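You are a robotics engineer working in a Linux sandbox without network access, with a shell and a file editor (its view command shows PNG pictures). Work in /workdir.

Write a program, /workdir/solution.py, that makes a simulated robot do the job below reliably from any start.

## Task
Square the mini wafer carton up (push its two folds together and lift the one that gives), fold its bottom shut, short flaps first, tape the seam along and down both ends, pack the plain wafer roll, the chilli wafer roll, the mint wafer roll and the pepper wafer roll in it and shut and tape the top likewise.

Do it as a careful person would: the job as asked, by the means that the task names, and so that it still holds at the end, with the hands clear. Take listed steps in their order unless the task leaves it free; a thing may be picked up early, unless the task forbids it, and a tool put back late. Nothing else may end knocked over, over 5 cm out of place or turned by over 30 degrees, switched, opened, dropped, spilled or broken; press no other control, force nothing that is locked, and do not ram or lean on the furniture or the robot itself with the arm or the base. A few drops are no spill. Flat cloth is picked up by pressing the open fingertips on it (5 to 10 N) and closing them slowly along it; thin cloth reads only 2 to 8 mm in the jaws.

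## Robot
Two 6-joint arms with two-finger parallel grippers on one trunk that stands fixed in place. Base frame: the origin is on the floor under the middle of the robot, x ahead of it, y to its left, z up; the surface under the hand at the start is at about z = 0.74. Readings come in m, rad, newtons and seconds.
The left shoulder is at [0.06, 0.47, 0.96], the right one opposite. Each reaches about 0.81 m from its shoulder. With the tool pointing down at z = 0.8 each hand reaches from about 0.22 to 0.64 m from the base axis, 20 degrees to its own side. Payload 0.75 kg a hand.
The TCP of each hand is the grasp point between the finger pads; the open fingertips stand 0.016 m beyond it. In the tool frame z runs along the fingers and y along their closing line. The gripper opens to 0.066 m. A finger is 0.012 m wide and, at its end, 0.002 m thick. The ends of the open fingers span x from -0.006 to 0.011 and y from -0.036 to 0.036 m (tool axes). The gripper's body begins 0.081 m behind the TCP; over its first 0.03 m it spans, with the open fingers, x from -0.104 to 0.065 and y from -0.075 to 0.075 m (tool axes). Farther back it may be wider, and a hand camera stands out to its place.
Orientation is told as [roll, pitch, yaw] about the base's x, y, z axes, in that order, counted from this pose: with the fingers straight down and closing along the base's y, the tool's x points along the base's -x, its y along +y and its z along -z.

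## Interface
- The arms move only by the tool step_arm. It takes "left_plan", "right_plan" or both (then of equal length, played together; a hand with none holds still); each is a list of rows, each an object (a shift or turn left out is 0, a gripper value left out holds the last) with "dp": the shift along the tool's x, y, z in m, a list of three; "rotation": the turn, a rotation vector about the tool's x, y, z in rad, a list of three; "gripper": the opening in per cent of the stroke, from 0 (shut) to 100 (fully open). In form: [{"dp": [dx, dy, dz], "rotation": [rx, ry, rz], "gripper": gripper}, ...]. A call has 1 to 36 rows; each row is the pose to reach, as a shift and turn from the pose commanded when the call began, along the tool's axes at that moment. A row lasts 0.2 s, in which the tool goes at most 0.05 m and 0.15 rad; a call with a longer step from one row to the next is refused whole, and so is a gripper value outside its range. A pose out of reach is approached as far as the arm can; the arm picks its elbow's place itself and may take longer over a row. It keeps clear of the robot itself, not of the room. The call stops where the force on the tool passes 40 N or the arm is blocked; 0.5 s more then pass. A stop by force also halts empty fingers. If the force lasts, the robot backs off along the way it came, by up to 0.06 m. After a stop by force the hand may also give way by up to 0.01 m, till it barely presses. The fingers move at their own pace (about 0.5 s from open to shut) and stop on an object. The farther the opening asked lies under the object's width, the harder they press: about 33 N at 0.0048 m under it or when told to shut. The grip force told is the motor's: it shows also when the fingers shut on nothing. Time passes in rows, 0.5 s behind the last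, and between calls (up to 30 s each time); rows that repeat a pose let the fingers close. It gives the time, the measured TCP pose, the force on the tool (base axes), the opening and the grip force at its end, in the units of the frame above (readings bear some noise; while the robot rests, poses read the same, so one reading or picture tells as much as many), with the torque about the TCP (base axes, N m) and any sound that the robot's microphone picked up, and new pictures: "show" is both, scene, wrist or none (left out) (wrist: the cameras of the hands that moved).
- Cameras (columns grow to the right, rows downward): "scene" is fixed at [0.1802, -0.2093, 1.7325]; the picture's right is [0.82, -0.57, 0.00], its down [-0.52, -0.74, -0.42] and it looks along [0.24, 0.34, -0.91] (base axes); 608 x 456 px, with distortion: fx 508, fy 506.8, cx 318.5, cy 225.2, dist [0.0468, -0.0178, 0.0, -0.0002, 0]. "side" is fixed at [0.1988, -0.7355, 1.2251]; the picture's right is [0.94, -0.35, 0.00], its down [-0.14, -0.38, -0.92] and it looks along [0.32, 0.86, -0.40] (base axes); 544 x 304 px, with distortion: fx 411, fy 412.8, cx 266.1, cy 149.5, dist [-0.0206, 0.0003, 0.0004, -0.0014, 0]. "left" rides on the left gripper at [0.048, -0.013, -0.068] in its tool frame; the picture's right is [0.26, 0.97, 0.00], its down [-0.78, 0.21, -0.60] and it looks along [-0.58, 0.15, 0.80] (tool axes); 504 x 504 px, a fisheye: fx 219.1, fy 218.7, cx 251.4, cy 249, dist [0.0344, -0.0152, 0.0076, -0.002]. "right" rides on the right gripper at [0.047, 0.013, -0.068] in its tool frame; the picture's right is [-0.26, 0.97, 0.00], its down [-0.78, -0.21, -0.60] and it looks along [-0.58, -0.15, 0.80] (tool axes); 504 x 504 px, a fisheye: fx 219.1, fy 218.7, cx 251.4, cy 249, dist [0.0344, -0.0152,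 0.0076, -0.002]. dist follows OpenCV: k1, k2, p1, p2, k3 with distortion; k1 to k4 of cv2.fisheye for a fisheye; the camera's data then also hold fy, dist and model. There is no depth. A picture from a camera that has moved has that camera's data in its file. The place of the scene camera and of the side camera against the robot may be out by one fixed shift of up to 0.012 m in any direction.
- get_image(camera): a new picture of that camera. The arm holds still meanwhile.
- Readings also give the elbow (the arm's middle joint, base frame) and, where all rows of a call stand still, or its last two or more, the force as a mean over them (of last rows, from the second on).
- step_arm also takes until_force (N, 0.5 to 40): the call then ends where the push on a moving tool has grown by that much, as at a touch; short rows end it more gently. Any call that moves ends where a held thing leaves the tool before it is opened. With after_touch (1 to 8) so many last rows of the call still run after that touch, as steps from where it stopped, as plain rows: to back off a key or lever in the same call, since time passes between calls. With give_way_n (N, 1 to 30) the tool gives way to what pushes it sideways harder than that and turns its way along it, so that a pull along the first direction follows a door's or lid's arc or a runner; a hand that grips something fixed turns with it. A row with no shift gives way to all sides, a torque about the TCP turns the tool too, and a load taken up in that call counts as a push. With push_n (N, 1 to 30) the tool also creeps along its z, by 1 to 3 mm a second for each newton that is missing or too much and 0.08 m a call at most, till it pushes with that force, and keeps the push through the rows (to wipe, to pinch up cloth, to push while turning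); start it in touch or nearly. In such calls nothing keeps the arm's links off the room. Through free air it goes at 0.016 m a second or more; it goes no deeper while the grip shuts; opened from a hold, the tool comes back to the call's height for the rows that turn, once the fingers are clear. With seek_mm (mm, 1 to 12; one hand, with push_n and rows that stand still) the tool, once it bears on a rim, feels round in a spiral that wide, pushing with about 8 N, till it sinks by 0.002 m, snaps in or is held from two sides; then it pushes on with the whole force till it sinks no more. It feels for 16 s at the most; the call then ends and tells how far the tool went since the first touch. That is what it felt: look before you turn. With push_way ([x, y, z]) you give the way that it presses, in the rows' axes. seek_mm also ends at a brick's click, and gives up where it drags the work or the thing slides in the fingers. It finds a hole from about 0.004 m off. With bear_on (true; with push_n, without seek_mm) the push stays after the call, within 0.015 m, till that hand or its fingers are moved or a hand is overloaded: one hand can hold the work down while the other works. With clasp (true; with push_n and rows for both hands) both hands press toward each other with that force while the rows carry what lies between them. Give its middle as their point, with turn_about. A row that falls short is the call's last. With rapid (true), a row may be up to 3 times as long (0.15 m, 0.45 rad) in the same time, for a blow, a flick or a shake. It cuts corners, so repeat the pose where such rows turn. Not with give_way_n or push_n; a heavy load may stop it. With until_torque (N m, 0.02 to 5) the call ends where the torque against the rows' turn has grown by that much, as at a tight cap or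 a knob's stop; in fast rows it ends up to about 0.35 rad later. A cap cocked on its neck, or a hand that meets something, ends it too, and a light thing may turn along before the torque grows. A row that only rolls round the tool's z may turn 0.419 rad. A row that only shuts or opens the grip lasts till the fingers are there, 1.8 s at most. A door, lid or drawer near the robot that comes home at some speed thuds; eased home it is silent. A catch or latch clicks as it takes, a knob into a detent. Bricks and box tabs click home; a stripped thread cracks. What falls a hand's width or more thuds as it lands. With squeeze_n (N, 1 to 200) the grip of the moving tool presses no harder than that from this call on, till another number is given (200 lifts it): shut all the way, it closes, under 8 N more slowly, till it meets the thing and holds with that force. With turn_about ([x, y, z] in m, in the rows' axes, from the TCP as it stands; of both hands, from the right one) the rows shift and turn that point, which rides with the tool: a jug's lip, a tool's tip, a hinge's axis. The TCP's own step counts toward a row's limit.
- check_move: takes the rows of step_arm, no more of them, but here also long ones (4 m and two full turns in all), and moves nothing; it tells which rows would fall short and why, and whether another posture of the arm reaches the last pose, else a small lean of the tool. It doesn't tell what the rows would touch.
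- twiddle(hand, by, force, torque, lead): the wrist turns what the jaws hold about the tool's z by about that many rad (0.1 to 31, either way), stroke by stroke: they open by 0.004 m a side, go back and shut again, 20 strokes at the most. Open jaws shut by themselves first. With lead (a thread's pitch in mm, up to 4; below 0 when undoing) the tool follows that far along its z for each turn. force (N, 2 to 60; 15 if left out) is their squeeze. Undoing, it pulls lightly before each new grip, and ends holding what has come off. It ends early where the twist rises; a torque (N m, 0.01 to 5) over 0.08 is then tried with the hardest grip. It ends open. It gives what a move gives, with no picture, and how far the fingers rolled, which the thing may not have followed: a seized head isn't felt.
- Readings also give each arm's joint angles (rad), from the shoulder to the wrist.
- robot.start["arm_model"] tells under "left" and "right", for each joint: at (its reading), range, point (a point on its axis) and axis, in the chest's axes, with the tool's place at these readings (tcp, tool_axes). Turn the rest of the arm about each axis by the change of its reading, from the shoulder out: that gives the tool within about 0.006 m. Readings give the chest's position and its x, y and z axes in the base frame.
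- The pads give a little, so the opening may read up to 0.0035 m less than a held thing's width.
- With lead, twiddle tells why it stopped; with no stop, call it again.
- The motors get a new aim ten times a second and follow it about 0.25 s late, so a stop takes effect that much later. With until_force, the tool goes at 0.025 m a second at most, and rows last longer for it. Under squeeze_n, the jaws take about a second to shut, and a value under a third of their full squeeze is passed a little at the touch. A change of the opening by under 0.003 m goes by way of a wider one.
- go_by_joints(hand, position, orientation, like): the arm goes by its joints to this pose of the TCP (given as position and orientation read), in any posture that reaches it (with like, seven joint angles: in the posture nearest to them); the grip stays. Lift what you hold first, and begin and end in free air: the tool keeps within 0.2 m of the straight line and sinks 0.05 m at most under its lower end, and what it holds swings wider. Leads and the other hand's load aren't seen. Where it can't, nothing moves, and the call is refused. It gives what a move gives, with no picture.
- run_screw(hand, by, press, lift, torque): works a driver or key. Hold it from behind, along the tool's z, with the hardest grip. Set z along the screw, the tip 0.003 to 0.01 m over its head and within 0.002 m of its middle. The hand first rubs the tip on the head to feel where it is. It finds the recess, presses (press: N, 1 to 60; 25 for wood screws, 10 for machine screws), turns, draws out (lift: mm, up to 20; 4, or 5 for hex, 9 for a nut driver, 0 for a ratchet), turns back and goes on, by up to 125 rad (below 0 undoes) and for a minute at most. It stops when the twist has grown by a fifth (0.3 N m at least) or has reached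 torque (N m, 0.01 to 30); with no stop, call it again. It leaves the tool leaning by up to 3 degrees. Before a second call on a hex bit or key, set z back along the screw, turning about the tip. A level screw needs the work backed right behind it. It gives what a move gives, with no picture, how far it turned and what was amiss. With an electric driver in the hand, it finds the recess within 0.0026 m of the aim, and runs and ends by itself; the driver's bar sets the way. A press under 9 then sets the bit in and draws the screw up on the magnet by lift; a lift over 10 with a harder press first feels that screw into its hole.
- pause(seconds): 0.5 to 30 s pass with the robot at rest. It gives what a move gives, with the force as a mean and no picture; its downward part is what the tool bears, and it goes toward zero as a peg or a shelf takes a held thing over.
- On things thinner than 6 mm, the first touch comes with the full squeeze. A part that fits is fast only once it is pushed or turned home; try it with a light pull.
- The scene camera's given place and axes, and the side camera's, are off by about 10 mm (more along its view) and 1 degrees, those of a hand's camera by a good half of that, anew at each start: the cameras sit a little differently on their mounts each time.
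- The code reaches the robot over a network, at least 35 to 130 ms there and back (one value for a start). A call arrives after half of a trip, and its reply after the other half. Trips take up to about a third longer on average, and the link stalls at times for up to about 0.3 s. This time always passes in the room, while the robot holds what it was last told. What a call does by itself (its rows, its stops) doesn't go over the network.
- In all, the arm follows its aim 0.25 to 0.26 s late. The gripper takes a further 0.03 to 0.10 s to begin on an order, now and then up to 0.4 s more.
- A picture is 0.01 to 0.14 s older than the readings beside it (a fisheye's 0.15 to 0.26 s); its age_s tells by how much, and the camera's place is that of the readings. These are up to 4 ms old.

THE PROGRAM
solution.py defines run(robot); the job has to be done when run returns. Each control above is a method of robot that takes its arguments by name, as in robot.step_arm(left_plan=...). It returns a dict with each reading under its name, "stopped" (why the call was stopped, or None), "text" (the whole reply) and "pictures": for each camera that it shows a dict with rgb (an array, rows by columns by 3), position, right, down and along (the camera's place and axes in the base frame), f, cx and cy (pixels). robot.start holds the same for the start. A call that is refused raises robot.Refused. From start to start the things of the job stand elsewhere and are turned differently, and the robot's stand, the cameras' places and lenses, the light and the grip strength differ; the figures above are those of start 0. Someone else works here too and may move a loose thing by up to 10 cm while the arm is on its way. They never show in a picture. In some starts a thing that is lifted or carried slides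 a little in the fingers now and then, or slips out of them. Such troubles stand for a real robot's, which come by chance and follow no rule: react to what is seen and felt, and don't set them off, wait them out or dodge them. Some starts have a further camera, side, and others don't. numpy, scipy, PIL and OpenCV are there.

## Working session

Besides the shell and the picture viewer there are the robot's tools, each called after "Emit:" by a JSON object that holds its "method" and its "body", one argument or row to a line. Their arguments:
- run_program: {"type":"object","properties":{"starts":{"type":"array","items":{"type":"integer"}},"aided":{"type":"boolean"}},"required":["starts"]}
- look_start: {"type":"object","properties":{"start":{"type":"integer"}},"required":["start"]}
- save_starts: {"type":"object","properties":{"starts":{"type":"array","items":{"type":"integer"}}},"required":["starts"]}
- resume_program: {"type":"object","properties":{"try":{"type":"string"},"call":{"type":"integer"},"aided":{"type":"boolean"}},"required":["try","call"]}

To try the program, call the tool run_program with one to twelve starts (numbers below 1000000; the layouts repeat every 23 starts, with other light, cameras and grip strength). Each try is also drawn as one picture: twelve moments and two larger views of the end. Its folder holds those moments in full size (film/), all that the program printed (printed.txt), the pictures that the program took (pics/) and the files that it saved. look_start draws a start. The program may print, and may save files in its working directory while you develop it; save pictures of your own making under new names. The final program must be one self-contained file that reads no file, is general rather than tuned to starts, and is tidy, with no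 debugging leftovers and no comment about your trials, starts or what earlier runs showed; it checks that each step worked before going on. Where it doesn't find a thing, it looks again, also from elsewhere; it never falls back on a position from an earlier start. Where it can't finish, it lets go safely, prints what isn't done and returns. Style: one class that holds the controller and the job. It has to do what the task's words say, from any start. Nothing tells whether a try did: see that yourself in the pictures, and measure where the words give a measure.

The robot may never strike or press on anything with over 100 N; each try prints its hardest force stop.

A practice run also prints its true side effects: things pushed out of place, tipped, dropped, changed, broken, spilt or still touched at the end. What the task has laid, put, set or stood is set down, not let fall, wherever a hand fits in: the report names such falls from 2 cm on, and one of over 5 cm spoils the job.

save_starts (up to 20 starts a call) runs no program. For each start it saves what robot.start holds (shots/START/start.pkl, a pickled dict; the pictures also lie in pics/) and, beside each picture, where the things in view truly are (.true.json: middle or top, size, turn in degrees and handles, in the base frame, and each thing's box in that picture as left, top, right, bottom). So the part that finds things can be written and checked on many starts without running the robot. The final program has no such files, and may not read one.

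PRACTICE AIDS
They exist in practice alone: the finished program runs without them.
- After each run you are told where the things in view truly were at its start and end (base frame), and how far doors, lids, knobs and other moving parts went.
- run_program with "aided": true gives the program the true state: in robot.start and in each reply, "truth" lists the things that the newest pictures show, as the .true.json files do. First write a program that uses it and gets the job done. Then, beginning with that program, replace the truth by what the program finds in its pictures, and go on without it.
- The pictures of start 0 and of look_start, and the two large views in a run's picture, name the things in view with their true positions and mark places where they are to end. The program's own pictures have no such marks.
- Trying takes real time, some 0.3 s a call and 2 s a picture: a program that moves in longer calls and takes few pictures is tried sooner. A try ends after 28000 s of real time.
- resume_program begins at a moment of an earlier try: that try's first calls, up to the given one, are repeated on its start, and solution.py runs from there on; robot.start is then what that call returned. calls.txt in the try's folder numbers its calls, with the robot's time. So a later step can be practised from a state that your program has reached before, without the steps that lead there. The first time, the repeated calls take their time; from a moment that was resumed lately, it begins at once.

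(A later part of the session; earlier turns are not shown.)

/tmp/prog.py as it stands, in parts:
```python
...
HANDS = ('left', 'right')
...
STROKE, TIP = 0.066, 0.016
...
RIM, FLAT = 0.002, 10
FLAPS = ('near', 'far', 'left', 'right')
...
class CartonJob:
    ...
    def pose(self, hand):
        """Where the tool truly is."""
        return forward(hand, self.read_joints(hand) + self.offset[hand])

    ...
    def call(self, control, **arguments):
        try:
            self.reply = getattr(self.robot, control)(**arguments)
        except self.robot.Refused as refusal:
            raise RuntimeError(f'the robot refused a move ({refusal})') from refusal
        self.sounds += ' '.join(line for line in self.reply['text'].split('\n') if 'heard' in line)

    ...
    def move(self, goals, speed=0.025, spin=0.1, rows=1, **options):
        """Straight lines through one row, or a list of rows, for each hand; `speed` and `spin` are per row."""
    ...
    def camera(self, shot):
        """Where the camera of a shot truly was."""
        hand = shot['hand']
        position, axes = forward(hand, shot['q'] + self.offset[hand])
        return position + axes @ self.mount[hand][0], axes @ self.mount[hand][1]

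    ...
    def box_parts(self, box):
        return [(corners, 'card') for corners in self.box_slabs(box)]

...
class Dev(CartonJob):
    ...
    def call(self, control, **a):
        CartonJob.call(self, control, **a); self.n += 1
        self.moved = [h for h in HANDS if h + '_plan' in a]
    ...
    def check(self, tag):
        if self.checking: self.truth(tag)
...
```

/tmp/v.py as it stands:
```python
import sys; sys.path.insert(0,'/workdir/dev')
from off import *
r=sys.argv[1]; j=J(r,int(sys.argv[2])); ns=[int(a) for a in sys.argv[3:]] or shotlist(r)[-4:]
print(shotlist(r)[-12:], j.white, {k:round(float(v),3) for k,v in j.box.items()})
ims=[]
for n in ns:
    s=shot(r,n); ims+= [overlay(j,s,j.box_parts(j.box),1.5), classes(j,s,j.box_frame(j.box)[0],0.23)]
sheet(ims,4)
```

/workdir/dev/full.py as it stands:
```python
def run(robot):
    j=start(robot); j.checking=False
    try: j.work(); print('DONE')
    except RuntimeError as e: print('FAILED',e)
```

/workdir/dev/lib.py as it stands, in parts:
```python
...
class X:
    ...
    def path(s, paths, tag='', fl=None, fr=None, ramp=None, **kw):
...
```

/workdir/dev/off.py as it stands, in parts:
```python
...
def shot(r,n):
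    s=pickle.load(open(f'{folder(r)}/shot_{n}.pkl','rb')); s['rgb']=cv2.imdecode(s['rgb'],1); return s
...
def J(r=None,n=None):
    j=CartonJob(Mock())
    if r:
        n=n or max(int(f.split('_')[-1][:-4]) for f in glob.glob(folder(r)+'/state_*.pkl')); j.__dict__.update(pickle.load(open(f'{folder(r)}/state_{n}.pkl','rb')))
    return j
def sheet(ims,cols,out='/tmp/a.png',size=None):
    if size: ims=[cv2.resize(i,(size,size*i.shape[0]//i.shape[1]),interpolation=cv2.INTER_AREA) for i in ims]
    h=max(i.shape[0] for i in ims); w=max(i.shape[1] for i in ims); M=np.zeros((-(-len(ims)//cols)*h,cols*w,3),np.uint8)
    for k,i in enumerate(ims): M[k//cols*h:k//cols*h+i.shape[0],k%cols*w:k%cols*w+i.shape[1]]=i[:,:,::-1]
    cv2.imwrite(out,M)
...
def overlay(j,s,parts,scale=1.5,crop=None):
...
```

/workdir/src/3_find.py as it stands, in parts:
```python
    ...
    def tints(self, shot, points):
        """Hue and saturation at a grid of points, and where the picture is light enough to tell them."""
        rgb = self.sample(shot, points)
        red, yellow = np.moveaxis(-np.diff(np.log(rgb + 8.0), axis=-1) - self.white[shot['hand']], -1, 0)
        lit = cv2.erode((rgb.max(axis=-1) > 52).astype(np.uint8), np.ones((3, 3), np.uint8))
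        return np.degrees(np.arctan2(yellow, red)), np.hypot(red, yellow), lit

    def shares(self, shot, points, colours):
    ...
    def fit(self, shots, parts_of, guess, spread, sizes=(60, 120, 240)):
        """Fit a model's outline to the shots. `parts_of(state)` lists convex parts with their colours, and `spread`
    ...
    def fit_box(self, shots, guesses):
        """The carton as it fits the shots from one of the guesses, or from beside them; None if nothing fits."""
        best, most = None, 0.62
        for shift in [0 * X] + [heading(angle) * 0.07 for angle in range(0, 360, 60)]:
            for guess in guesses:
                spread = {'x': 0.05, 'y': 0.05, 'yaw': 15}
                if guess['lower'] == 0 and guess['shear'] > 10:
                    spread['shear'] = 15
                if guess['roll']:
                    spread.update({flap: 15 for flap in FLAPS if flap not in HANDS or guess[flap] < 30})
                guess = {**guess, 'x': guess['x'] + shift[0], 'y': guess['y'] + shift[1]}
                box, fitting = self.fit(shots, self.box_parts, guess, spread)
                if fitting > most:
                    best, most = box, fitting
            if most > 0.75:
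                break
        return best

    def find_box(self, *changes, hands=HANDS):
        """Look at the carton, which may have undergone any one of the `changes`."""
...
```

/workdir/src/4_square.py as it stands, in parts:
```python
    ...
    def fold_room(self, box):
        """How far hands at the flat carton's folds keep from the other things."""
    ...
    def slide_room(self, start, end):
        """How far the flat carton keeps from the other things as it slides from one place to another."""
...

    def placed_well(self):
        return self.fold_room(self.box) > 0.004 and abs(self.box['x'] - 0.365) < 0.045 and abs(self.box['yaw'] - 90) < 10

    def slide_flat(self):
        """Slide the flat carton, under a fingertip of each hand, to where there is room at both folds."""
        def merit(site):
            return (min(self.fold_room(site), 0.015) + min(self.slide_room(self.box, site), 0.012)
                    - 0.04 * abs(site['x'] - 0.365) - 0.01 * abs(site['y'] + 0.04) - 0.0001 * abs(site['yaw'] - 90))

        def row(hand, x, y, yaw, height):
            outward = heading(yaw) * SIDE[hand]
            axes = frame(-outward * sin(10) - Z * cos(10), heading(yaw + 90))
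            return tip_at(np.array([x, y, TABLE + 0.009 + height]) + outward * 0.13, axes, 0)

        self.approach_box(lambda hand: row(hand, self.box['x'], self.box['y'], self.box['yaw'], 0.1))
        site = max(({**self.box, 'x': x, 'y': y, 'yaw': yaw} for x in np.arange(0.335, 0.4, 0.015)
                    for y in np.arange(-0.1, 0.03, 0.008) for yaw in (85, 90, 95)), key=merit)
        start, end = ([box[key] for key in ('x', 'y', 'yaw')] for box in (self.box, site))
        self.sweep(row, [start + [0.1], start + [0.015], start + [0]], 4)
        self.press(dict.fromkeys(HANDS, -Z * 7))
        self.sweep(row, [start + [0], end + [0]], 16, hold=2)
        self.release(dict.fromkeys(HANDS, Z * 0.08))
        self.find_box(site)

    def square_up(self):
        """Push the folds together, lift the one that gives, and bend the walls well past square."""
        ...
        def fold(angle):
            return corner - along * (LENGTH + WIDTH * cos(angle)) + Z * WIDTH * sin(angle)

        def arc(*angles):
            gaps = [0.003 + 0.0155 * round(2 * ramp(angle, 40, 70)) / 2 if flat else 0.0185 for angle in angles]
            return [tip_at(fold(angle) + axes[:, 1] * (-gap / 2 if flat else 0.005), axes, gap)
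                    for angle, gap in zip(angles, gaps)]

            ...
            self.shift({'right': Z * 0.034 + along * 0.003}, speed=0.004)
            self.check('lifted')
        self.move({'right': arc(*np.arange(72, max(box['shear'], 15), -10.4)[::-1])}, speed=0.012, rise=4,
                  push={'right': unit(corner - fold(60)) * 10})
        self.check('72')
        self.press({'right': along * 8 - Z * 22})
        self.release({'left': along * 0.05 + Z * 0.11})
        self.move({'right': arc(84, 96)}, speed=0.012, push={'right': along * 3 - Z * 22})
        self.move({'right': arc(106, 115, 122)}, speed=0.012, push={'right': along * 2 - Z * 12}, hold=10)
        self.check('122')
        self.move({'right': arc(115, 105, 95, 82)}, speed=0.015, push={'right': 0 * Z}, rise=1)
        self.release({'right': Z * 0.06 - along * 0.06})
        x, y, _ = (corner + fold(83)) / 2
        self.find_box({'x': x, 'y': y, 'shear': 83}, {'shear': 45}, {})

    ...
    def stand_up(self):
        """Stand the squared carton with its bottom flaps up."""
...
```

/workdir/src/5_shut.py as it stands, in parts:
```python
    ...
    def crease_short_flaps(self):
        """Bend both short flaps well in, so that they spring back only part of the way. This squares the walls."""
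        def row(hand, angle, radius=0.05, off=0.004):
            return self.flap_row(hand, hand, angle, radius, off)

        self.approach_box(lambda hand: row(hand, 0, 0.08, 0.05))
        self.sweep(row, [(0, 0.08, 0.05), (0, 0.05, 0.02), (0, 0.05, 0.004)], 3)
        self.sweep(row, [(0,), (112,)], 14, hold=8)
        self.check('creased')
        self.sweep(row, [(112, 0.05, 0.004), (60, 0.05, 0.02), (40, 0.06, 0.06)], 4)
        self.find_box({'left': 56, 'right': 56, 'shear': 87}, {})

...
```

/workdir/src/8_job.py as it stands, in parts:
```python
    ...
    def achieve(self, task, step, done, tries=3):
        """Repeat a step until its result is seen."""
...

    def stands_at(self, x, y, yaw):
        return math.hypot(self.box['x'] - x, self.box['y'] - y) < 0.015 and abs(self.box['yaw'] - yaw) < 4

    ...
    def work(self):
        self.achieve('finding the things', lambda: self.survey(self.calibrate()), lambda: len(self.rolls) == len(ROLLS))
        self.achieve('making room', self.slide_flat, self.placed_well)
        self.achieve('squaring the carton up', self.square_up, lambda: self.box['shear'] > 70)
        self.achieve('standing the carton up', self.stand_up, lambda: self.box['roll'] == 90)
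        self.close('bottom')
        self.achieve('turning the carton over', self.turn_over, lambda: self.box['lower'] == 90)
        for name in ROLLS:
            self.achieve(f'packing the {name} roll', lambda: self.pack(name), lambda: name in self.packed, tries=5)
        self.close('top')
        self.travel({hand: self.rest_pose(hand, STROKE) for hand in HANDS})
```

View /tmp/a.png

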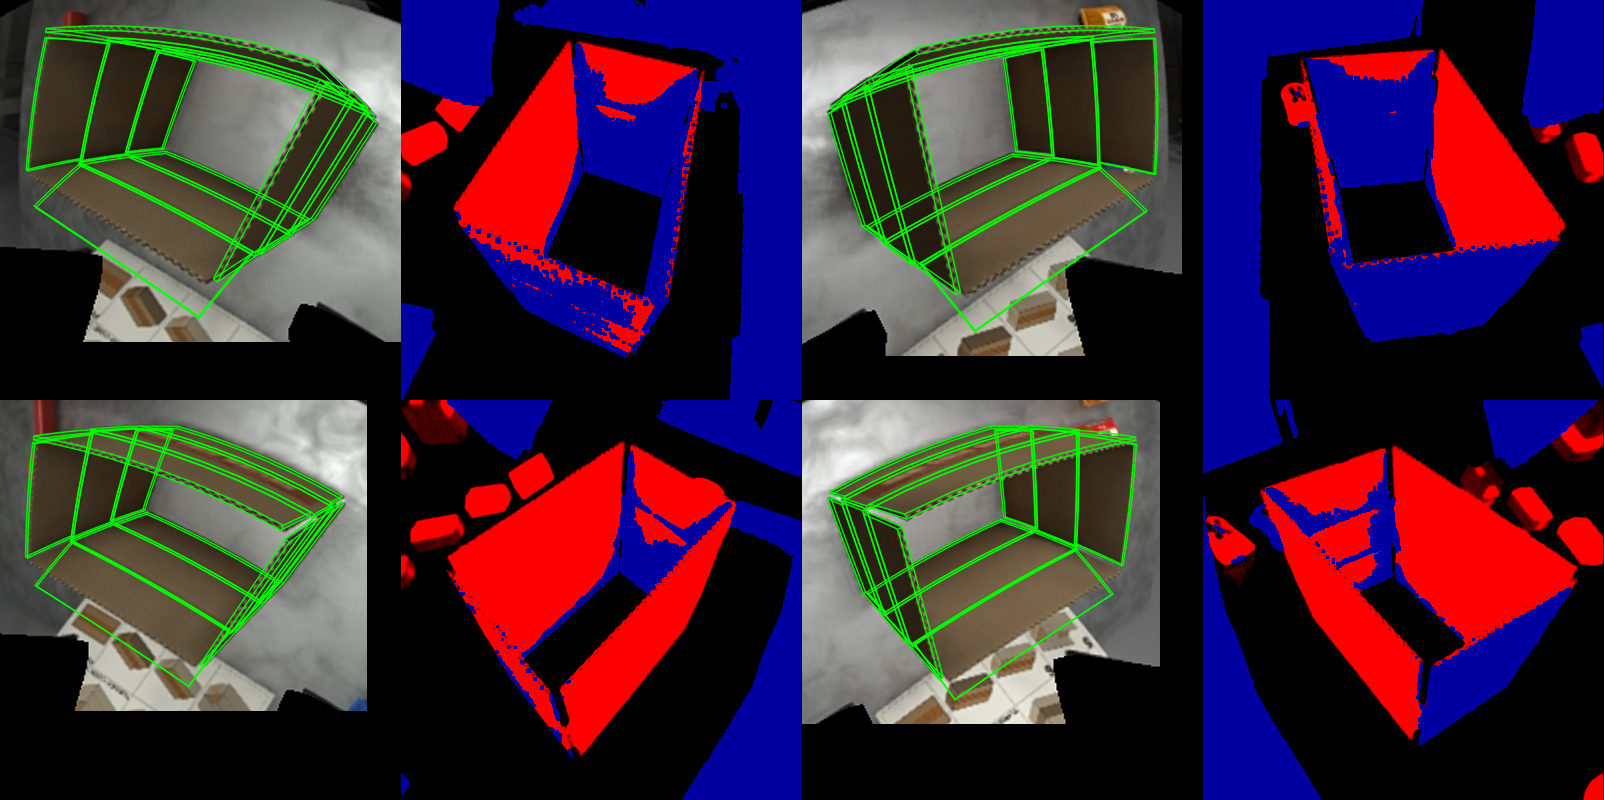

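```bash
cd /workdir && python - <<'EOF'
s=open('src/3_find.py').read()
s=s.replace("""        lit = cv2.erode((rgb.max(axis=-1) > 52).astype(np.uint8), np.ones((3, 3), np.uint8))
        return np.degrees(np.arctan2(yellow, red)), np.hypot(red, yellow), lit
""","""        saturation = np.hypot(red, yellow)
        lit = rgb.max(axis=-1) > np.where(saturation > 0.2, 20, 52)
        return np.degrees(np.arctan2(yellow, red)), saturation, cv2.erode(lit.astype(np.uint8), np.ones((3, 3), np.uint8))
""")
open('src/3_find.py','w').write(s)
EOF
cat > /tmp/f.py <<'EOF'
import sys; sys.path.insert(0,'/workdir/dev')
from off import *
j=J('084',100); g={**j.box,'x':0.366,'y':-0.05,'yaw':90,'shear':80,'near':0,'far':0,'left':0,'right':0}
for ns in ((96,97),(99,100)):
    S=[shot('084',n) for n in ns]
    b,f=j.fit(S,j.box_parts,g,{'x':0.05,'y':0.05,'yaw':15,'shear':15,**dict.fromkeys(FLAPS,15)}); print(f,{k:round(float(v),3) for k,v in b.items()})
EOF
python /tmp/f.py; python /tmp/v.py 084 100
```

```text
0.74258703 {'x': 0.367, 'y': -0.046, 'z': 0.854, 'yaw': 89.983, 'roll': 90.0, 'shear': 82.336, 'lower': 0.0, 'near': 0.143, 'far': 0.249, 'left': -0.73, 'right': -1.649}
0.7007513 {'x': 0.368, 'y': -0.047, 'z': 0.854, 'yaw': 90.201, 'roll': 90.0, 'shear': 82.43, 'lower': 0.0, 'near': -1.175, 'far': -28.202, 'left': -0.899, 'right': -1.0}
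[50, 51, 81, 82, 84, 85, 96, 97, 99, 100] {'left': array([-0.0087,  0.0348]), 'right': array([0.    , 0.0244])} {'x': 0.368, 'y': -0.048, 'z': 0.854, 'yaw': 90.265, 'roll': 90.0, 'shear': 82.318, 'lower': 0.0, 'near': -1.668, 'far': -32.3, 'left': -0.8, 'right': 0.157}
```

View /tmp/a.png

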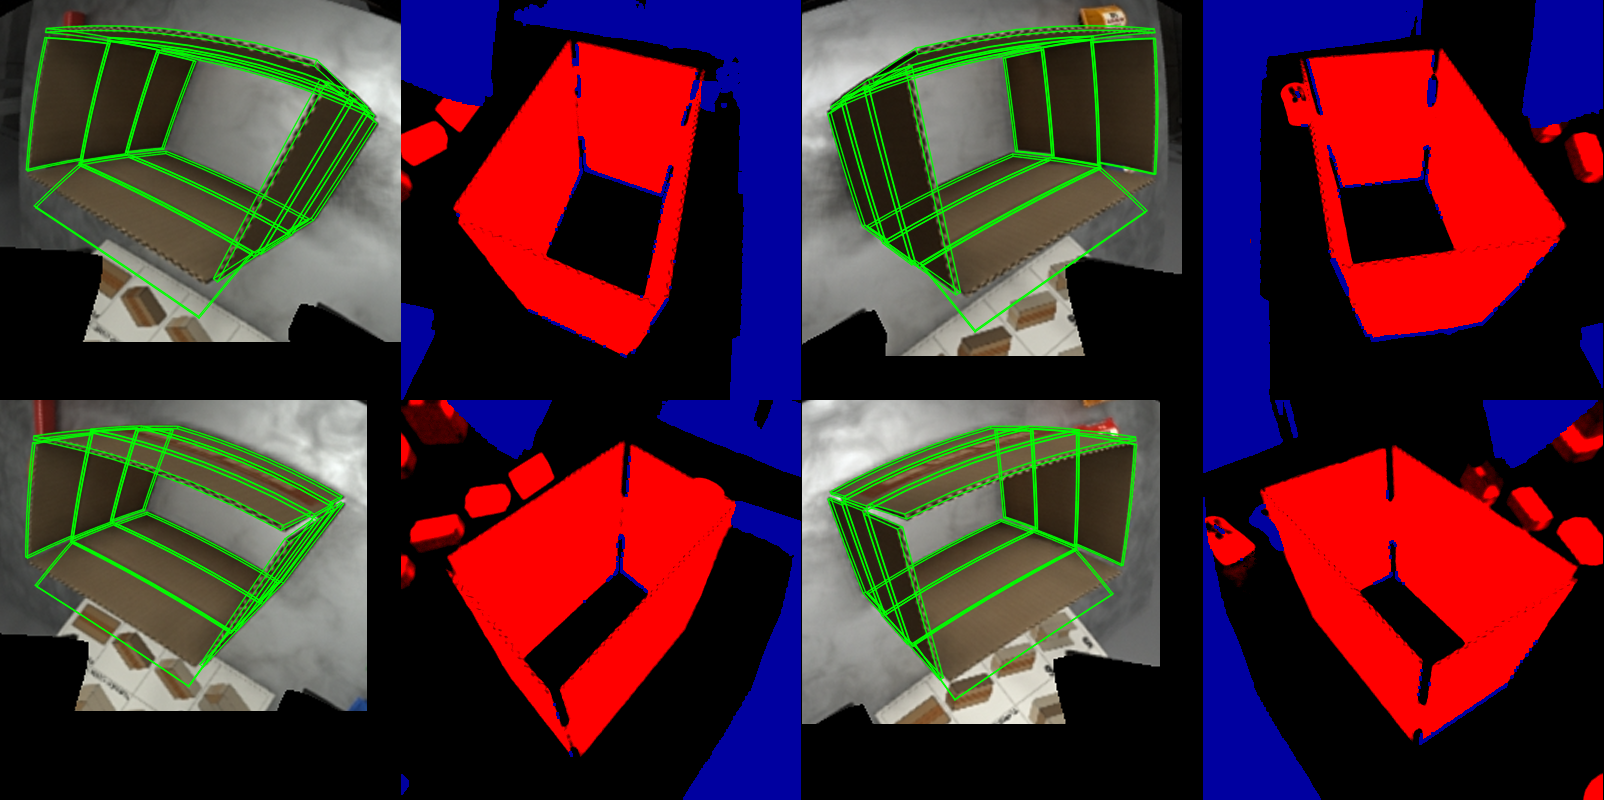

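```bash
cd /workdir && python - <<'EOF'
s=open('src/3_find.py').read()
s=s.replace("""        lit = rgb.max(axis=-1) > np.where(saturation > 0.2, 20, 52)
        return np.degrees(np.arctan2(yellow, red)), saturation, cv2.erode(lit.astype(np.uint8), np.ones((3, 3), np.uint8))
""","""        lit = (rgb.max(axis=-1) > np.where(saturation > 0.2, 20, 52)).astype(np.uint8)
        lit = cv2.erode(cv2.dilate(lit, np.ones((3, 3), np.uint8)), np.ones((5, 5), np.uint8))
        return np.degrees(np.arctan2(yellow, red)), saturation, lit
""")
open('src/3_find.py','w').write(s)
EOF
cat > /tmp/f.py <<'EOF'
import sys; sys.path.insert(0,'/workdir/dev')
from off import *
j=J('084',100); g={**j.box,'x':0.366,'y':-0.05,'yaw':90,'shear':80,'near':0,'far':0,'left':0,'right':0}
for ns in ((96,97),(99,100)):
    S=[shot('084',n) for n in ns]
    for sizes in ((60,),(60,120),(60,120,240),(120,240)):
        b,f=j.fit(S,j.box_parts,g,{'x':0.05,'y':0.05,'yaw':15,'shear':15,**dict.fromkeys(FLAPS,15)},sizes); print(sizes,round(f,2),{k:round(float(v),3) for k,v in b.items()})
EOF
python /tmp/f.py
```

```text
(60,) 1.0 {'x': 0.366, 'y': -0.046, 'z': 0.854, 'yaw': 90.173, 'roll': 90.0, 'shear': 82.428, 'lower': 0.0, 'near': 0.811, 'far': 0.14, 'left': -1.609, 'right': -1.691}
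(60, 120) 0.98 {'x': 0.367, 'y': -0.046, 'z': 0.854, 'yaw': 90.004, 'roll': 90.0, 'shear': 82.438, 'lower': 0.0, 'near': 0.217, 'far': 0.245, 'left': -1.174, 'right': -1.393}
(60, 120, 240) 0.8 {'x': 0.367, 'y': -0.046, 'z': 0.854, 'yaw': 89.962, 'roll': 90.0, 'shear': 82.426, 'lower': 0.0, 'near': 0.24, 'far': 0.481, 'left': -1.068, 'right': -1.464}
(120, 240) 0.79 {'x': 0.367, 'y': -0.046, 'z': 0.854, 'yaw': 89.964, 'roll': 90.0, 'shear': 82.435, 'lower': 0.0, 'near': 0.24, 'far': 0.421, 'left': -1.123, 'right': -1.411}
(60,) 0.96 {'x': 0.368, 'y': -0.048, 'z': 0.854, 'yaw': 90.555, 'roll': 90.0, 'shear': 82.446, 'lower': 0.0, 'near': -1.884, 'far': -20.835, 'left': -2.367, 'right': -0.152}
(60, 120) 0.87 {'x': 0.369, 'y': -0.047, 'z': 0.854, 'yaw': 90.242, 'roll': 90.0, 'shear': 82.473, 'lower': 0.0, 'near': -1.995, 'far': -21.4, 'left': -1.316, 'right': -0.2}
(60, 120, 240) 0.72 {'x': 0.368, 'y': -0.047, 'z': 0.854, 'yaw': 90.157, 'roll': 90.0, 'shear': 82.443, 'lower': 0.0, 'near': -1.047, 'far': -29.474, 'left': -0.864, 'right': -1.162}
(120, 240) 0.72 {'x': 0.367, 'y': -0.047, 'z': 0.854, 'yaw': 90.137, 'roll': 90.0, 'shear': 82.376, 'lower': 0.0, 'near': -0.347, 'far': -1.689, 'left': -1.366, 'right': -1.269}
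```

```bash
cd /workdir && cat > /tmp/f.py <<'EOF'
import sys; sys.path.insert(0,'/workdir/dev')
from off import *
j=J('084',100); ims=[]
for n in (99,100):
    s=shot('084',n)
    for far in (0,-15,-30): ims.append(overlay(j,s,j.box_parts({**j.box,'far':far})[3:5],1.6))
    print(j.camera(s)[0])
sheet(ims,3)
EOF
python /tmp/f.py
```

```text
[0.2259 0.1196 1.1647]
[ 0.2262 -0.2185  1.1647]
```

View /tmp/a.png

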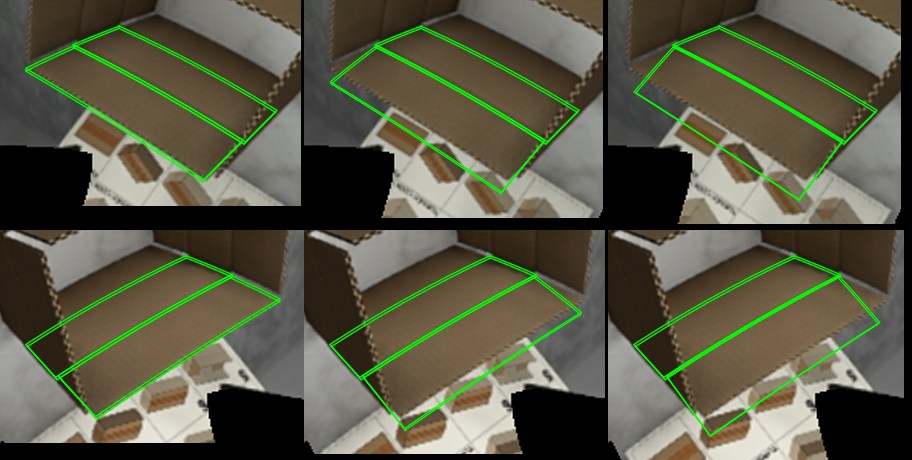

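```bash
cd /workdir && python - <<'EOF'
s=open('src/3_find.py').read()
s=s.replace("""                if guess['roll']:
                    spread.update({flap: 15 for flap in FLAPS if flap not in HANDS or guess[flap] < 30})
""","""                spread.update({flap: 15 for flap in ('near', 'far') if guess[flap] > 10})
""").replace("best, most = None, 0.62","best, most = None, 0.58").replace("if most > 0.75:","if most > 0.7:")
open('src/3_find.py','w').write(s)
s=open('src/5_shut.py').read()
s=s.replace("self.find_box({'left': 56, 'right': 56, 'shear': 87}, {})","self.find_box({'left': 56, 'right': 56, 'shear': 87}, {'left': 56}, {'right': 56}, {})")
open('src/5_shut.py','w').write(s)
s=open('src/4_square.py').read()
s=s.replace("""        self.move({'right': arc(106, 115, 122)}, speed=0.012, push={'right': along * 2 - Z * 12}, hold=10)
        self.check('122')
""","""        self.move({'right': arc(106, 112)}, speed=0.012, push={'right': along * 2 - Z * 12})
        for angle in (117, 122, 128, 134):
            self.move({'right': arc(angle)}, speed=0.006, hold=2)
            if (self.pose('right')[0] + axes[:, 2] * TIP)[2] < fold(126)[2]:
                break
        self.call('pause', seconds=6)
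        self.check('122')
""")
a=s.index('    def placed_well('); b=s.index('        def row(hand, x, y, yaw, height):')
s=s[:a]+'''    def squaring_site(self):
        """The best place for squaring the flat carton up."""
        def merit(site):
            return (min(self.fold_room(site), 0.015) + min(self.slide_room(self.box, site), 0.012)
                    - 0.04 * abs(site['x'] - 0.365) - 0.01 * abs(site['y'] + 0.04) - 0.0001 * abs(site['yaw'] - 90))

        return max(({**self.box, 'x': x, 'y': y, 'yaw': yaw} for x in np.arange(0.335, 0.4, 0.015)
                    for y in np.arange(-0.1, 0.03, 0.008) for yaw in (85, 90, 95)), key=merit)

    def placed_well(self):
        return (abs(self.box['x'] - 0.365) < 0.045 and abs(self.box['yaw'] - 90) < 10
                and self.fold_room(self.box) > min(0.004, self.fold_room(self.squaring_site()) - 0.005))

    def slide_flat(self):
        """Slide the flat carton, under a fingertip of each hand, to where there is room at both folds."""
'''+s[b:]
s=s.replace("""        site = max(({**self.box, 'x': x, 'y': y, 'yaw': yaw} for x in np.arange(0.335, 0.4, 0.015)
                    for y in np.arange(-0.1, 0.03, 0.008) for yaw in (85, 90, 95)), key=merit)
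        start,""","""        site = self.squaring_site()
        start,""")
open('src/4_square.py','w').write(s)
s=open('src/8_job.py').read()
s=s.replace("""        self.achieve('making room', self.slide_flat, self.placed_well)
        self.achieve('squaring the carton up', self.square_up, lambda: self.box['shear'] > 70)
        self.achieve('standing the carton up', self.stand_up, lambda: self.box['roll'] == 90)
""","""        self.achieve('squaring the carton up', self.erect, lambda: self.box['roll'] == 90, tries=9)
""").replace("""    def stands_at(""",'''    def erect(self):
        """The next step from a flat carton to one that stands square."""
        if self.box['shear'] > 77:
            self.stand_up()
        elif self.box['shear'] > FLAT or self.placed_well():
            self.square_up()
        else:
            self.slide_flat()

    def stands_at(''')
open('src/8_job.py','w').write(s)
EOF
python dev/b.py dev/full.py
```

```text
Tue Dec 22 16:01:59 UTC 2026
```

Emit:
{"method": "run_program", "body": {
  "starts": [0,5,9,3],
  "aided": true
}}

```text
start 0: the program ran to its end; ended at 585 s after 260 calls; force stops 0; side effects: none; picture: runs/085_start0/film.png
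truly, at the start (base frame, m): plain wafer roll middle [0.23, 0.271, 0.765], turned -89.0 degrees; mini wafer carton inside top [0.435, 0.072, 0.816], turned -104.0 degrees; chilli wafer roll middle [0.305, 0.28, 0.765], turned -93.0 degrees; mint wafer roll middle [0.423, 0.352, 0.765], turned -86.0 degrees; pepper wafer roll middle [0.518, 0.318, 0.765], turned -118.0 degrees; mini wafer carton back bottom flap middle [0.358, -0.058, 0.751], turned to 0.0 degrees (shut 90.0, open 0.0); mini wafer carton front bottom flap middle [0.393, 0.083, 0.742], turned to 0.0 degrees (shut 90.0, open 0.0); mini wafer carton right bottom flap middle [0.35, -0.105, 0.744], turned to -0.0 degrees (shut 90.0, open 0.0); mini wafer carton left bottom flap middle [0.409, 0.128, 0.748], turned to 0.0 degrees (shut 90.0, open 0.0); mini wafer carton back wall middle [0.433, -0.077, 0.751], turned to 178.0 degrees (shut 90.0, open 0.0); mini wafer carton right wall middle [0.421, -0.123, 0.744], turned to 2.0 degrees (shut 90.0, open 0.0); mini wafer carton left wall middle [0.48, 0.11, 0.748], turned to 2.0 degrees (shut 90.0, open 0.0); mini wafer carton back top flap middle [0.508, -0.096, 0.751], turned to 0.0 degrees (shut 90.0, open 0.0); mini wafer carton right top flap middle [0.492, -0.141, 0.744], turned to -0.0 degrees (shut 90.0, open 0.0); mini wafer carton front top flap middle [0.544, 0.044, 0.742], turned to 0.0 degrees (shut 90.0, open 0.0); mini wafer carton left top flap middle [0.552, 0.092, 0.748], turned to 0.0 degrees (shut 90.0, open 0.0)
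truly, at the end (base frame, m): mini wafer carton middle [0.294, -0.085, 0.854], turned -13.0 degrees; plain wafer roll middle [0.23, 0.271, 0.765], turned -89.0 degrees; mini wafer carton inside top [0.31, -0.012, 0.889], turned -13.0 degrees; chilli wafer roll middle [0.305, 0.28, 0.765], turned -93.0 degrees; mint wafer roll middle [0.423, 0.352, 0.765], turned -86.0 degrees; pepper wafer roll middle [0.518, 0.318, 0.765], turned -118.0 degrees; mini wafer carton back bottom flap middle [0.316, 0.033, 0.918], turned to 51.4 degrees (shut 90.0, open 0.0); mini wafer carton front bottom flap middle [0.296, -0.075, 0.93], turned to 15.1 degrees (shut 90.0, open 0.0); mini wafer carton right bottom flap middle [0.391, -0.031, 0.894], turned to 85.6 degrees (shut 90.0, open 0.0); mini wafer carton left bottom flap middle [0.225, 0.008, 0.892], turned to 88.3 degrees (shut 90.0, open 0.0); mini wafer carton back wall middle [0.322, 0.061, 0.854], turned to 88.3 degrees (shut 90.0, open 0.0); mini wafer carton left wall middle [0.189, 0.015, 0.854], turned to 91.7 degrees (shut 90.0, open 0.0); mini wafer carton right wall middle [0.427, -0.038, 0.854], turned to 91.7 degrees (shut 90.0, open 0.0); mini wafer carton back top flap middle [0.322, 0.061, 0.776], turned to 1.5 degrees (shut 90.0, open 0.0); mini wafer carton left top flap middle [0.189, 0.015, 0.78], turned to 0.0 degrees (shut 90.0, open 0.0); mini wafer carton right top flap middle [0.427, -0.038, 0.78], turned to -0.0 degrees (shut 90.0, open 0.0)
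truly, parts that move: mini wafer carton back bottom flap turns from 90 (shut) to 0 (open) degrees: 0 at the start, 0 to 90.3 on the way, 51.4 at the end; mini wafer carton front bottom flap turns from 90 (shut) to 0 (open) degrees: 0 at the start, 0 to 19 on the way, 15.1 at the end; mini wafer carton right bottom flap turns from 90 (shut) to 0 (open) degrees: -0 at the start, -0 to 106.4 on the way, 85.6 at the end; mini wafer carton left bottom flap turns from 90 (shut) to 0 (open) degrees: 0 at the start, 0 to 106.9 on the way, 88.3 at the end; mini wafer carton back wall turns from 90 (shut) to 0 (open) degrees: 178 at the start, 45 to 178 on the way, 88.3 at the end; mini wafer carton right wall turns from 90 (shut) to 0 (open) degrees: 2 at the start, 2 to 135 on the way, 91.7 at the end; mini wafer carton left wall turns from 90 (shut) to 0 (open) degrees: 2 at the start, 2 to 135 on the way, 91.7 at the end; mini wafer carton back top flap turns from 90 (shut) to 0 (open) degrees: 0 at the start, -2.5 to 9.6 on the way, 1.5 at the end
Trouble with taping the bottom: the right arm does not reach [ 0.381 -0.085  1.106].
Trouble with taping the bottom: the gun is not to be made out in the hand.
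Trouble with taping the bottom: the right arm does not reach [ 0.387 -0.084  1.187].
FAILED taping the bottom did not work

start 5: the program ran to its end; ended at 538 s after 249 calls; force stops 0; side effects: none; picture: runs/085_start5/film.png
truly, at the start (base frame, m): mini wafer carton middle [0.28, 0.056, 0.742], turned -79.0 degrees; plain wafer roll middle [0.25, 0.296, 0.765], turned -82.0 degrees; mini wafer carton inside top [0.246, 0.049, 0.816], turned -79.0 degrees; chilli wafer roll middle [0.336, 0.269, 0.765], turned -85.0 degrees; mint wafer roll middle [0.425, 0.275, 0.765], turned -80.0 degrees; pepper wafer roll middle [0.524, 0.305, 0.765], turned -82.0 degrees; mini wafer carton left wall middle [0.27, 0.102, 0.748], turned to 2.0 degrees (shut 90.0, open 0.0); mini wafer carton left top flap middle [0.343, 0.117, 0.748], turned to 0.0 degrees (shut 90.0, open 0.0); mini wafer carton front top flap middle [0.356, 0.071, 0.742], turned to 0.0 degrees (shut 90.0, open 0.0); mini wafer carton left bottom flap middle [0.198, 0.088, 0.748], turned to 0.0 degrees (shut 90.0, open 0.0); mini wafer carton front bottom flap middle [0.204, 0.04, 0.742], turned to 0.0 degrees (shut 90.0, open 0.0); mini wafer carton back wall middle [0.308, -0.087, 0.751], turned to 178.0 degrees (shut 90.0, open 0.0); mini wafer carton back top flap middle [0.385, -0.071, 0.751], turned to 0.0 degrees (shut 90.0, open 0.0); mini wafer carton back bottom flap middle [0.232, -0.102, 0.751], turned to 0.0 degrees (shut 90.0, open 0.0)
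truly, at the end (base frame, m): mini wafer carton middle [0.338, -0.152, 0.854], turned -36.0 degrees; plain wafer roll middle [0.25, 0.296, 0.765], turned -82.0 degrees; mini wafer carton inside top [0.381, -0.091, 0.889], turned -36.0 degrees; chilli wafer roll middle [0.336, 0.269, 0.765], turned -85.0 degrees; mint wafer roll middle [0.425, 0.275, 0.765], turned -80.0 degrees; pepper wafer roll middle [0.524, 0.305, 0.765], turned -82.0 degrees; mini wafer carton right bottom flap middle [0.45, -0.141, 0.891], turned to 89.8 degrees (shut 90.0, open 0.0); mini wafer carton front bottom flap middle [0.359, -0.122, 0.895], turned to 90.1 degrees (shut 90.0, open 0.0); mini wafer carton back bottom flap middle [0.403, -0.061, 0.895], turned to 90.1 degrees (shut 90.0, open 0.0); mini wafer carton left bottom flap middle [0.312, -0.042, 0.891], turned to 89.8 degrees (shut 90.0, open 0.0); mini wafer carton back wall middle [0.424, -0.031, 0.854], turned to 90.2 degrees (shut 90.0, open 0.0); mini wafer carton right wall middle [0.48, -0.162, 0.854], turned to 89.8 degrees (shut 90.0, open 0.0); mini wafer carton left wall middle [0.282, -0.02, 0.854], turned to 89.8 degrees (shut 90.0, open 0.0); mini wafer carton front top flap middle [0.338, -0.151, 0.776], turned to 0.8 degrees (shut 90.0, open 0.0); mini wafer carton back top flap middle [0.424, -0.031, 0.776], turned to 0.8 degrees (shut 90.0, open 0.0); mini wafer carton left top flap middle [0.282, -0.02, 0.78], turned to 0.0 degrees (shut 90.0, open 0.0)
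truly, parts that move: mini wafer carton left wall turns from 90 (shut) to 0 (open) degrees: 2 at the start, 2 to 135 on the way, 89.8 at the end; mini wafer carton left top flap turns from 90 (shut) to 0 (open) degrees: 0 at the start, 0 to 0 on the way, 0 at the end; mini wafer carton front top flap turns from 90 (shut) to 0 (open) degrees: 0 at the start, -0.4 to 3.2 on the way, 0.8 at the end; mini wafer carton left bottom flap turns from 90 (shut) to 0 (open) degrees: 0 at the start, 0 to 107.2 on the way, 89.8 at the end; mini wafer carton front bottom flap turns from 90 (shut) to 0 (open) degrees: 0 at the start, 0 to 90.3 on the way, 90.1 at the end; mini wafer carton back wall turns from 90 (shut) to 0 (open) degrees: 178 at the start, 45 to 178 on the way, 90.2 at the end; mini wafer carton back top flap turns from 90 (shut) to 0 (open) degrees: 0 at the start, -1.6 to 1.8 on the way, 0.8 at the end; mini wafer carton back bottom flap turns from 90 (shut) to 0 (open) degrees: 0 at the start, 0 to 90.3 on the way, 90.1 at the end
Trouble with taping the bottom: the carton does not stay in its place.
#239 take_gun |r 415,-405,907 e=0,0,0 F=0,-1,0 g=0/19  STOP stopped in row 16 (right hand): the held thing left the tool; the comm
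Trouble with taping the bottom: stopped in row 16 (right hand): the held thing left the tool; the commanded pose is now the measured one.
FAILED taping the bottom did not work

start 9: the program ran to its end; ended at 784 s after 361 calls; force stops 0; side effects: none; picture: runs/085_start9/film.png
truly, at the start (base frame, m): mini wafer carton middle [0.365, 0.032, 0.742], turned -90.0 degrees; plain wafer roll middle [0.25, 0.27, 0.765], turned -88.0 degrees; mini wafer carton inside top [0.33, 0.032, 0.816], turned -90.0 degrees; chilli wafer roll middle [0.336, 0.262, 0.765], turned -93.0 degrees; mint wafer roll middle [0.422, 0.27, 0.765], turned -89.0 degrees; pepper wafer roll middle [0.508, 0.262, 0.765], turned -92.0 degrees; mini wafer carton front bottom flap middle [0.287, 0.032, 0.742], turned to 0.0 degrees (shut 90.0, open 0.0); mini wafer carton left bottom flap middle [0.291, 0.08, 0.748], turned to 0.0 degrees (shut 90.0, open 0.0); mini wafer carton left wall middle [0.365, 0.08, 0.748], turned to 2.0 degrees (shut 90.0, open 0.0); mini wafer carton back bottom flap middle [0.287, -0.112, 0.751], turned to 0.0 degrees (shut 90.0, open 0.0); mini wafer carton back wall middle [0.365, -0.112, 0.751], turned to 178.0 degrees (shut 90.0, open 0.0); mini wafer carton front top flap middle [0.443, 0.032, 0.742], turned to 0.0 degrees (shut 90.0, open 0.0); mini wafer carton left top flap middle [0.439, 0.08, 0.748], turned to 0.0 degrees (shut 90.0, open 0.0); mini wafer carton right bottom flap middle [0.291, -0.16, 0.744], turned to -0.0 degrees (shut 90.0, open 0.0); mini wafer carton right wall middle [0.365, -0.16, 0.744], turned to 2.0 degrees (shut 90.0, open 0.0); mini wafer carton back top flap middle [0.443, -0.112, 0.751],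 turned to 0.0 degrees (shut 90.0, open 0.0)
truly, at the end (base frame, m): mini wafer carton middle [0.309, -0.042, 0.854], turned -88.0 degrees; plain wafer roll middle [0.25, 0.27, 0.765], turned -88.0 degrees; mini wafer carton inside top [0.383, -0.04, 0.889], turned -88.0 degrees; chilli wafer roll middle [0.336, 0.262, 0.765], turned -93.0 degrees; mint wafer roll middle [0.422, 0.27, 0.765], turned -89.0 degrees; pepper wafer roll middle [0.508, 0.262, 0.765], turned -92.0 degrees; mini wafer carton right wall middle [0.388, -0.163, 0.854], turned to 88.5 degrees (shut 90.0, open 0.0); mini wafer carton right bottom flap middle [0.387, -0.127, 0.891], turned to 89.9 degrees (shut 90.0, open 0.0); mini wafer carton left wall middle [0.379, 0.08, 0.854], turned to 88.5 degrees (shut 90.0, open 0.0); mini wafer carton left bottom flap middle [0.38, 0.043, 0.891], turned to 89.9 degrees (shut 90.0, open 0.0); mini wafer carton right top flap middle [0.387, -0.163, 0.78], turned to -0.0 degrees (shut 90.0, open 0.0); mini wafer carton left top flap middle [0.379, 0.08, 0.78], turned to 0.0 degrees (shut 90.0, open 0.0); mini wafer carton back bottom flap middle [0.421, -0.042, 0.894], turned to 90.2 degrees (shut 90.0, open 0.0); mini wafer carton back wall middle [0.458, -0.041, 0.854], turned to 91.5 degrees (shut 90.0, open 0.0); red tape gun middle [0.396, -0.384, 0.769], turned 4.0 degrees; mini wafer carton front bottom flap middle [0.346, -0.041, 0.894], turned to 90.2 degrees (shut 90.0, open 0.0)
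truly, parts that move: mini wafer carton front bottom flap turns from 90 (shut) to 0 (open) degrees: 0 at the start, 0 to 90.3 on the way, 90.2 at the end; mini wafer carton left bottom flap turns from 90 (shut) to 0 (open) degrees: 0 at the start, 0 to 107.2 on the way, 89.9 at the end; mini wafer carton left wall turns from 90 (shut) to 0 (open) degrees: 2 at the start, 2 to 135 on the way, 88.5 at the end; mini wafer carton back bottom flap turns from 90 (shut) to 0 (open) degrees: 0 at the start, -0.1 to 90.4 on the way, 90.2 at the end; mini wafer carton back wall turns from 90 (shut) to 0 (open) degrees: 178 at the start, 45 to 178 on the way, 91.5 at the end; mini wafer carton front top flap turns from 90 (shut) to 0 (open) degrees: 0 at the start, -11 to 4.4 on the way, 1.1 at the end; mini wafer carton left top flap turns from 90 (shut) to 0 (open) degrees: 0 at the start, 0 to 0 on the way, 0 at the end; mini wafer carton right bottom flap turns from 90 (shut) to 0 (open) degrees: -0 at the start, -0 to 106.1 on the way, 89.9 at the end
FAILED taping the bottom did not work

start 3: the program ran to its end; ended at 192 s after 99 calls; force stops 2, the hardest at 42 N; side effects: none; picture: runs/085_start3/film.png
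truly, at the start (base frame, m): mini wafer carton middle [0.481, 0.055, 0.742], turned -95.0 degrees; plain wafer roll middle [0.289, 0.295, 0.765], turned -76.0 degrees; mini wafer carton inside top [0.447, 0.059, 0.816], turned -95.0 degrees; chilli wafer roll middle [0.374, 0.261, 0.765], turned -87.0 degrees; mint wafer roll middle [0.463, 0.295, 0.765], turned -96.0 degrees; pepper wafer roll middle [0.549, 0.288, 0.765], turned -95.0 degrees; mini wafer carton back bottom flap middle [0.391, -0.082, 0.751], turned to 0.0 degrees (shut 90.0, open 0.0); mini wafer carton front bottom flap middle [0.404, 0.062, 0.742], turned to 0.0 degrees (shut 90.0, open 0.0); mini wafer carton left bottom flap middle [0.412, 0.109, 0.748], turned to 0.0 degrees (shut 90.0, open 0.0); mini wafer carton right bottom flap middle [0.391, -0.13, 0.744], turned to -0.0 degrees (shut 90.0, open 0.0); mini wafer carton back wall middle [0.468, -0.089, 0.751], turned to 178.0 degrees (shut 90.0, open 0.0); mini wafer carton left wall middle [0.485, 0.103, 0.748], turned to 2.0 degrees (shut 90.0, open 0.0); mini wafer carton right wall middle [0.464, -0.136, 0.744], turned to 2.0 degrees (shut 90.0, open 0.0); mini wafer carton back top flap middle [0.545, -0.096, 0.751], turned to 0.0 degrees (shut 90.0, open 0.0); mini wafer carton front top flap middle [0.558, 0.049, 0.742], turned to 0.0 degrees (shut 90.0, open 0.0); mini wafer carton left top flap middle [0.559, 0.096, 0.748], turned to 0.0 degrees (shut 90.0, open 0.0)
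truly, at the end (base frame, m): mini wafer carton middle [0.332, 0.123, 0.768], turned -92.0 degrees; plain wafer roll middle [0.289, 0.295, 0.765], turned -76.0 degrees; mini wafer carton inside top [0.297, 0.108, 0.841], turned -92.0 degrees; chilli wafer roll middle [0.374, 0.261, 0.765], turned -87.0 degrees; mint wafer roll middle [0.463, 0.295, 0.765], turned -96.0 degrees; pepper wafer roll middle [0.549, 0.288, 0.765], turned -95.0 degrees; mini wafer carton left top flap middle [0.408, 0.169, 0.823], turned to 0.2 degrees (shut 90.0, open 0.0); mini wafer carton left wall middle [0.334, 0.172, 0.824], turned to 33.1 degrees (shut 90.0, open 0.0); mini wafer carton back top flap middle [0.404, -0.017, 0.823], turned to -0.2 degrees (shut 90.0, open 0.0); mini wafer carton front top flap middle [0.409, 0.12, 0.768], turned to -0.0 degrees (shut 90.0, open 0.0); red tape gun middle [0.434, -0.376, 0.769], turned 10.0 degrees; mini wafer carton back wall middle [0.326, -0.014, 0.822], turned to 146.9 degrees (shut 90.0, open 0.0); mini wafer carton left bottom flap middle [0.26, 0.175, 0.823], turned to 0.1 degrees (shut 90.0, open 0.0); mini wafer carton back bottom flap middle [0.249, -0.01, 0.822], turned to 0.2 degrees (shut 90.0, open 0.0); mini wafer carton front bottom flap middle [0.254, 0.126, 0.768], turned to 0.6 degrees (shut 90.0, open 0.0); mini wafer carton right top flap middle [0.398, -0.066, 0.767], turned to 0.6 degrees (shut 90.0, open 0.0)
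truly, parts that move: mini wafer carton back bottom flap turns from 90 (shut) to 0 (open) degrees: 0 at the start, 0 to 0.2 on the way, 0.2 at the end; mini wafer carton front bottom flap turns from 90 (shut) to 0 (open) degrees: 0 at the start, 0 to 0.6 on the way, 0.6 at the end; mini wafer carton left bottom flap turns from 90 (shut) to 0 (open) degrees: 0 at the start, 0 to 0.1 on the way, 0.1 at the end; mini wafer carton right bottom flap turns from 90 (shut) to 0 (open) degrees: -0 at the start, -0.1 to 1 on the way, 1 at the end; mini wafer carton back wall turns from 90 (shut) to 0 (open) degrees: 178 at the start, 75.6 to 178 on the way, 146.9 at the end; mini wafer carton left wall turns from 90 (shut) to 0 (open) degrees: 2 at the start, 2 to 104.4 on the way, 33.1 at the end; mini wafer carton right wall turns from 90 (shut) to 0 (open) degrees: 2 at the start, 2 to 104.4 on the way, 33.1 at the end; mini wafer carton back top flap turns from 90 (shut) to 0 (open) degrees: 0 at the start, -0.2 to 0.2 on the way, -0.2 at the end
#58 square_up |r 368,-265,814 e=0,0,0 F=0,-1,1 g=2/0  STOP stopped in row 7 (left hand): the force on the tool passed its limit a
Trouble with squaring the carton up: stopped in row 7 (left hand): the force on the tool passed its limit at 42 N (the readings are from after the stop); the commanded pose is now the measured one.
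#83 square_up |r 346,-77,879 e=0,0,0 F=1,-1,-0 g=19/0  STOP stopped in row 4 (right hand): the force on the tool passed its limit 
Trouble with squaring the carton up: stopped in row 4 (right hand): the force on the tool passed its limit at 40 N (the readings are from after the stop); the commanded pose is now the measured one.
FAILED the carton is not to be made out
```

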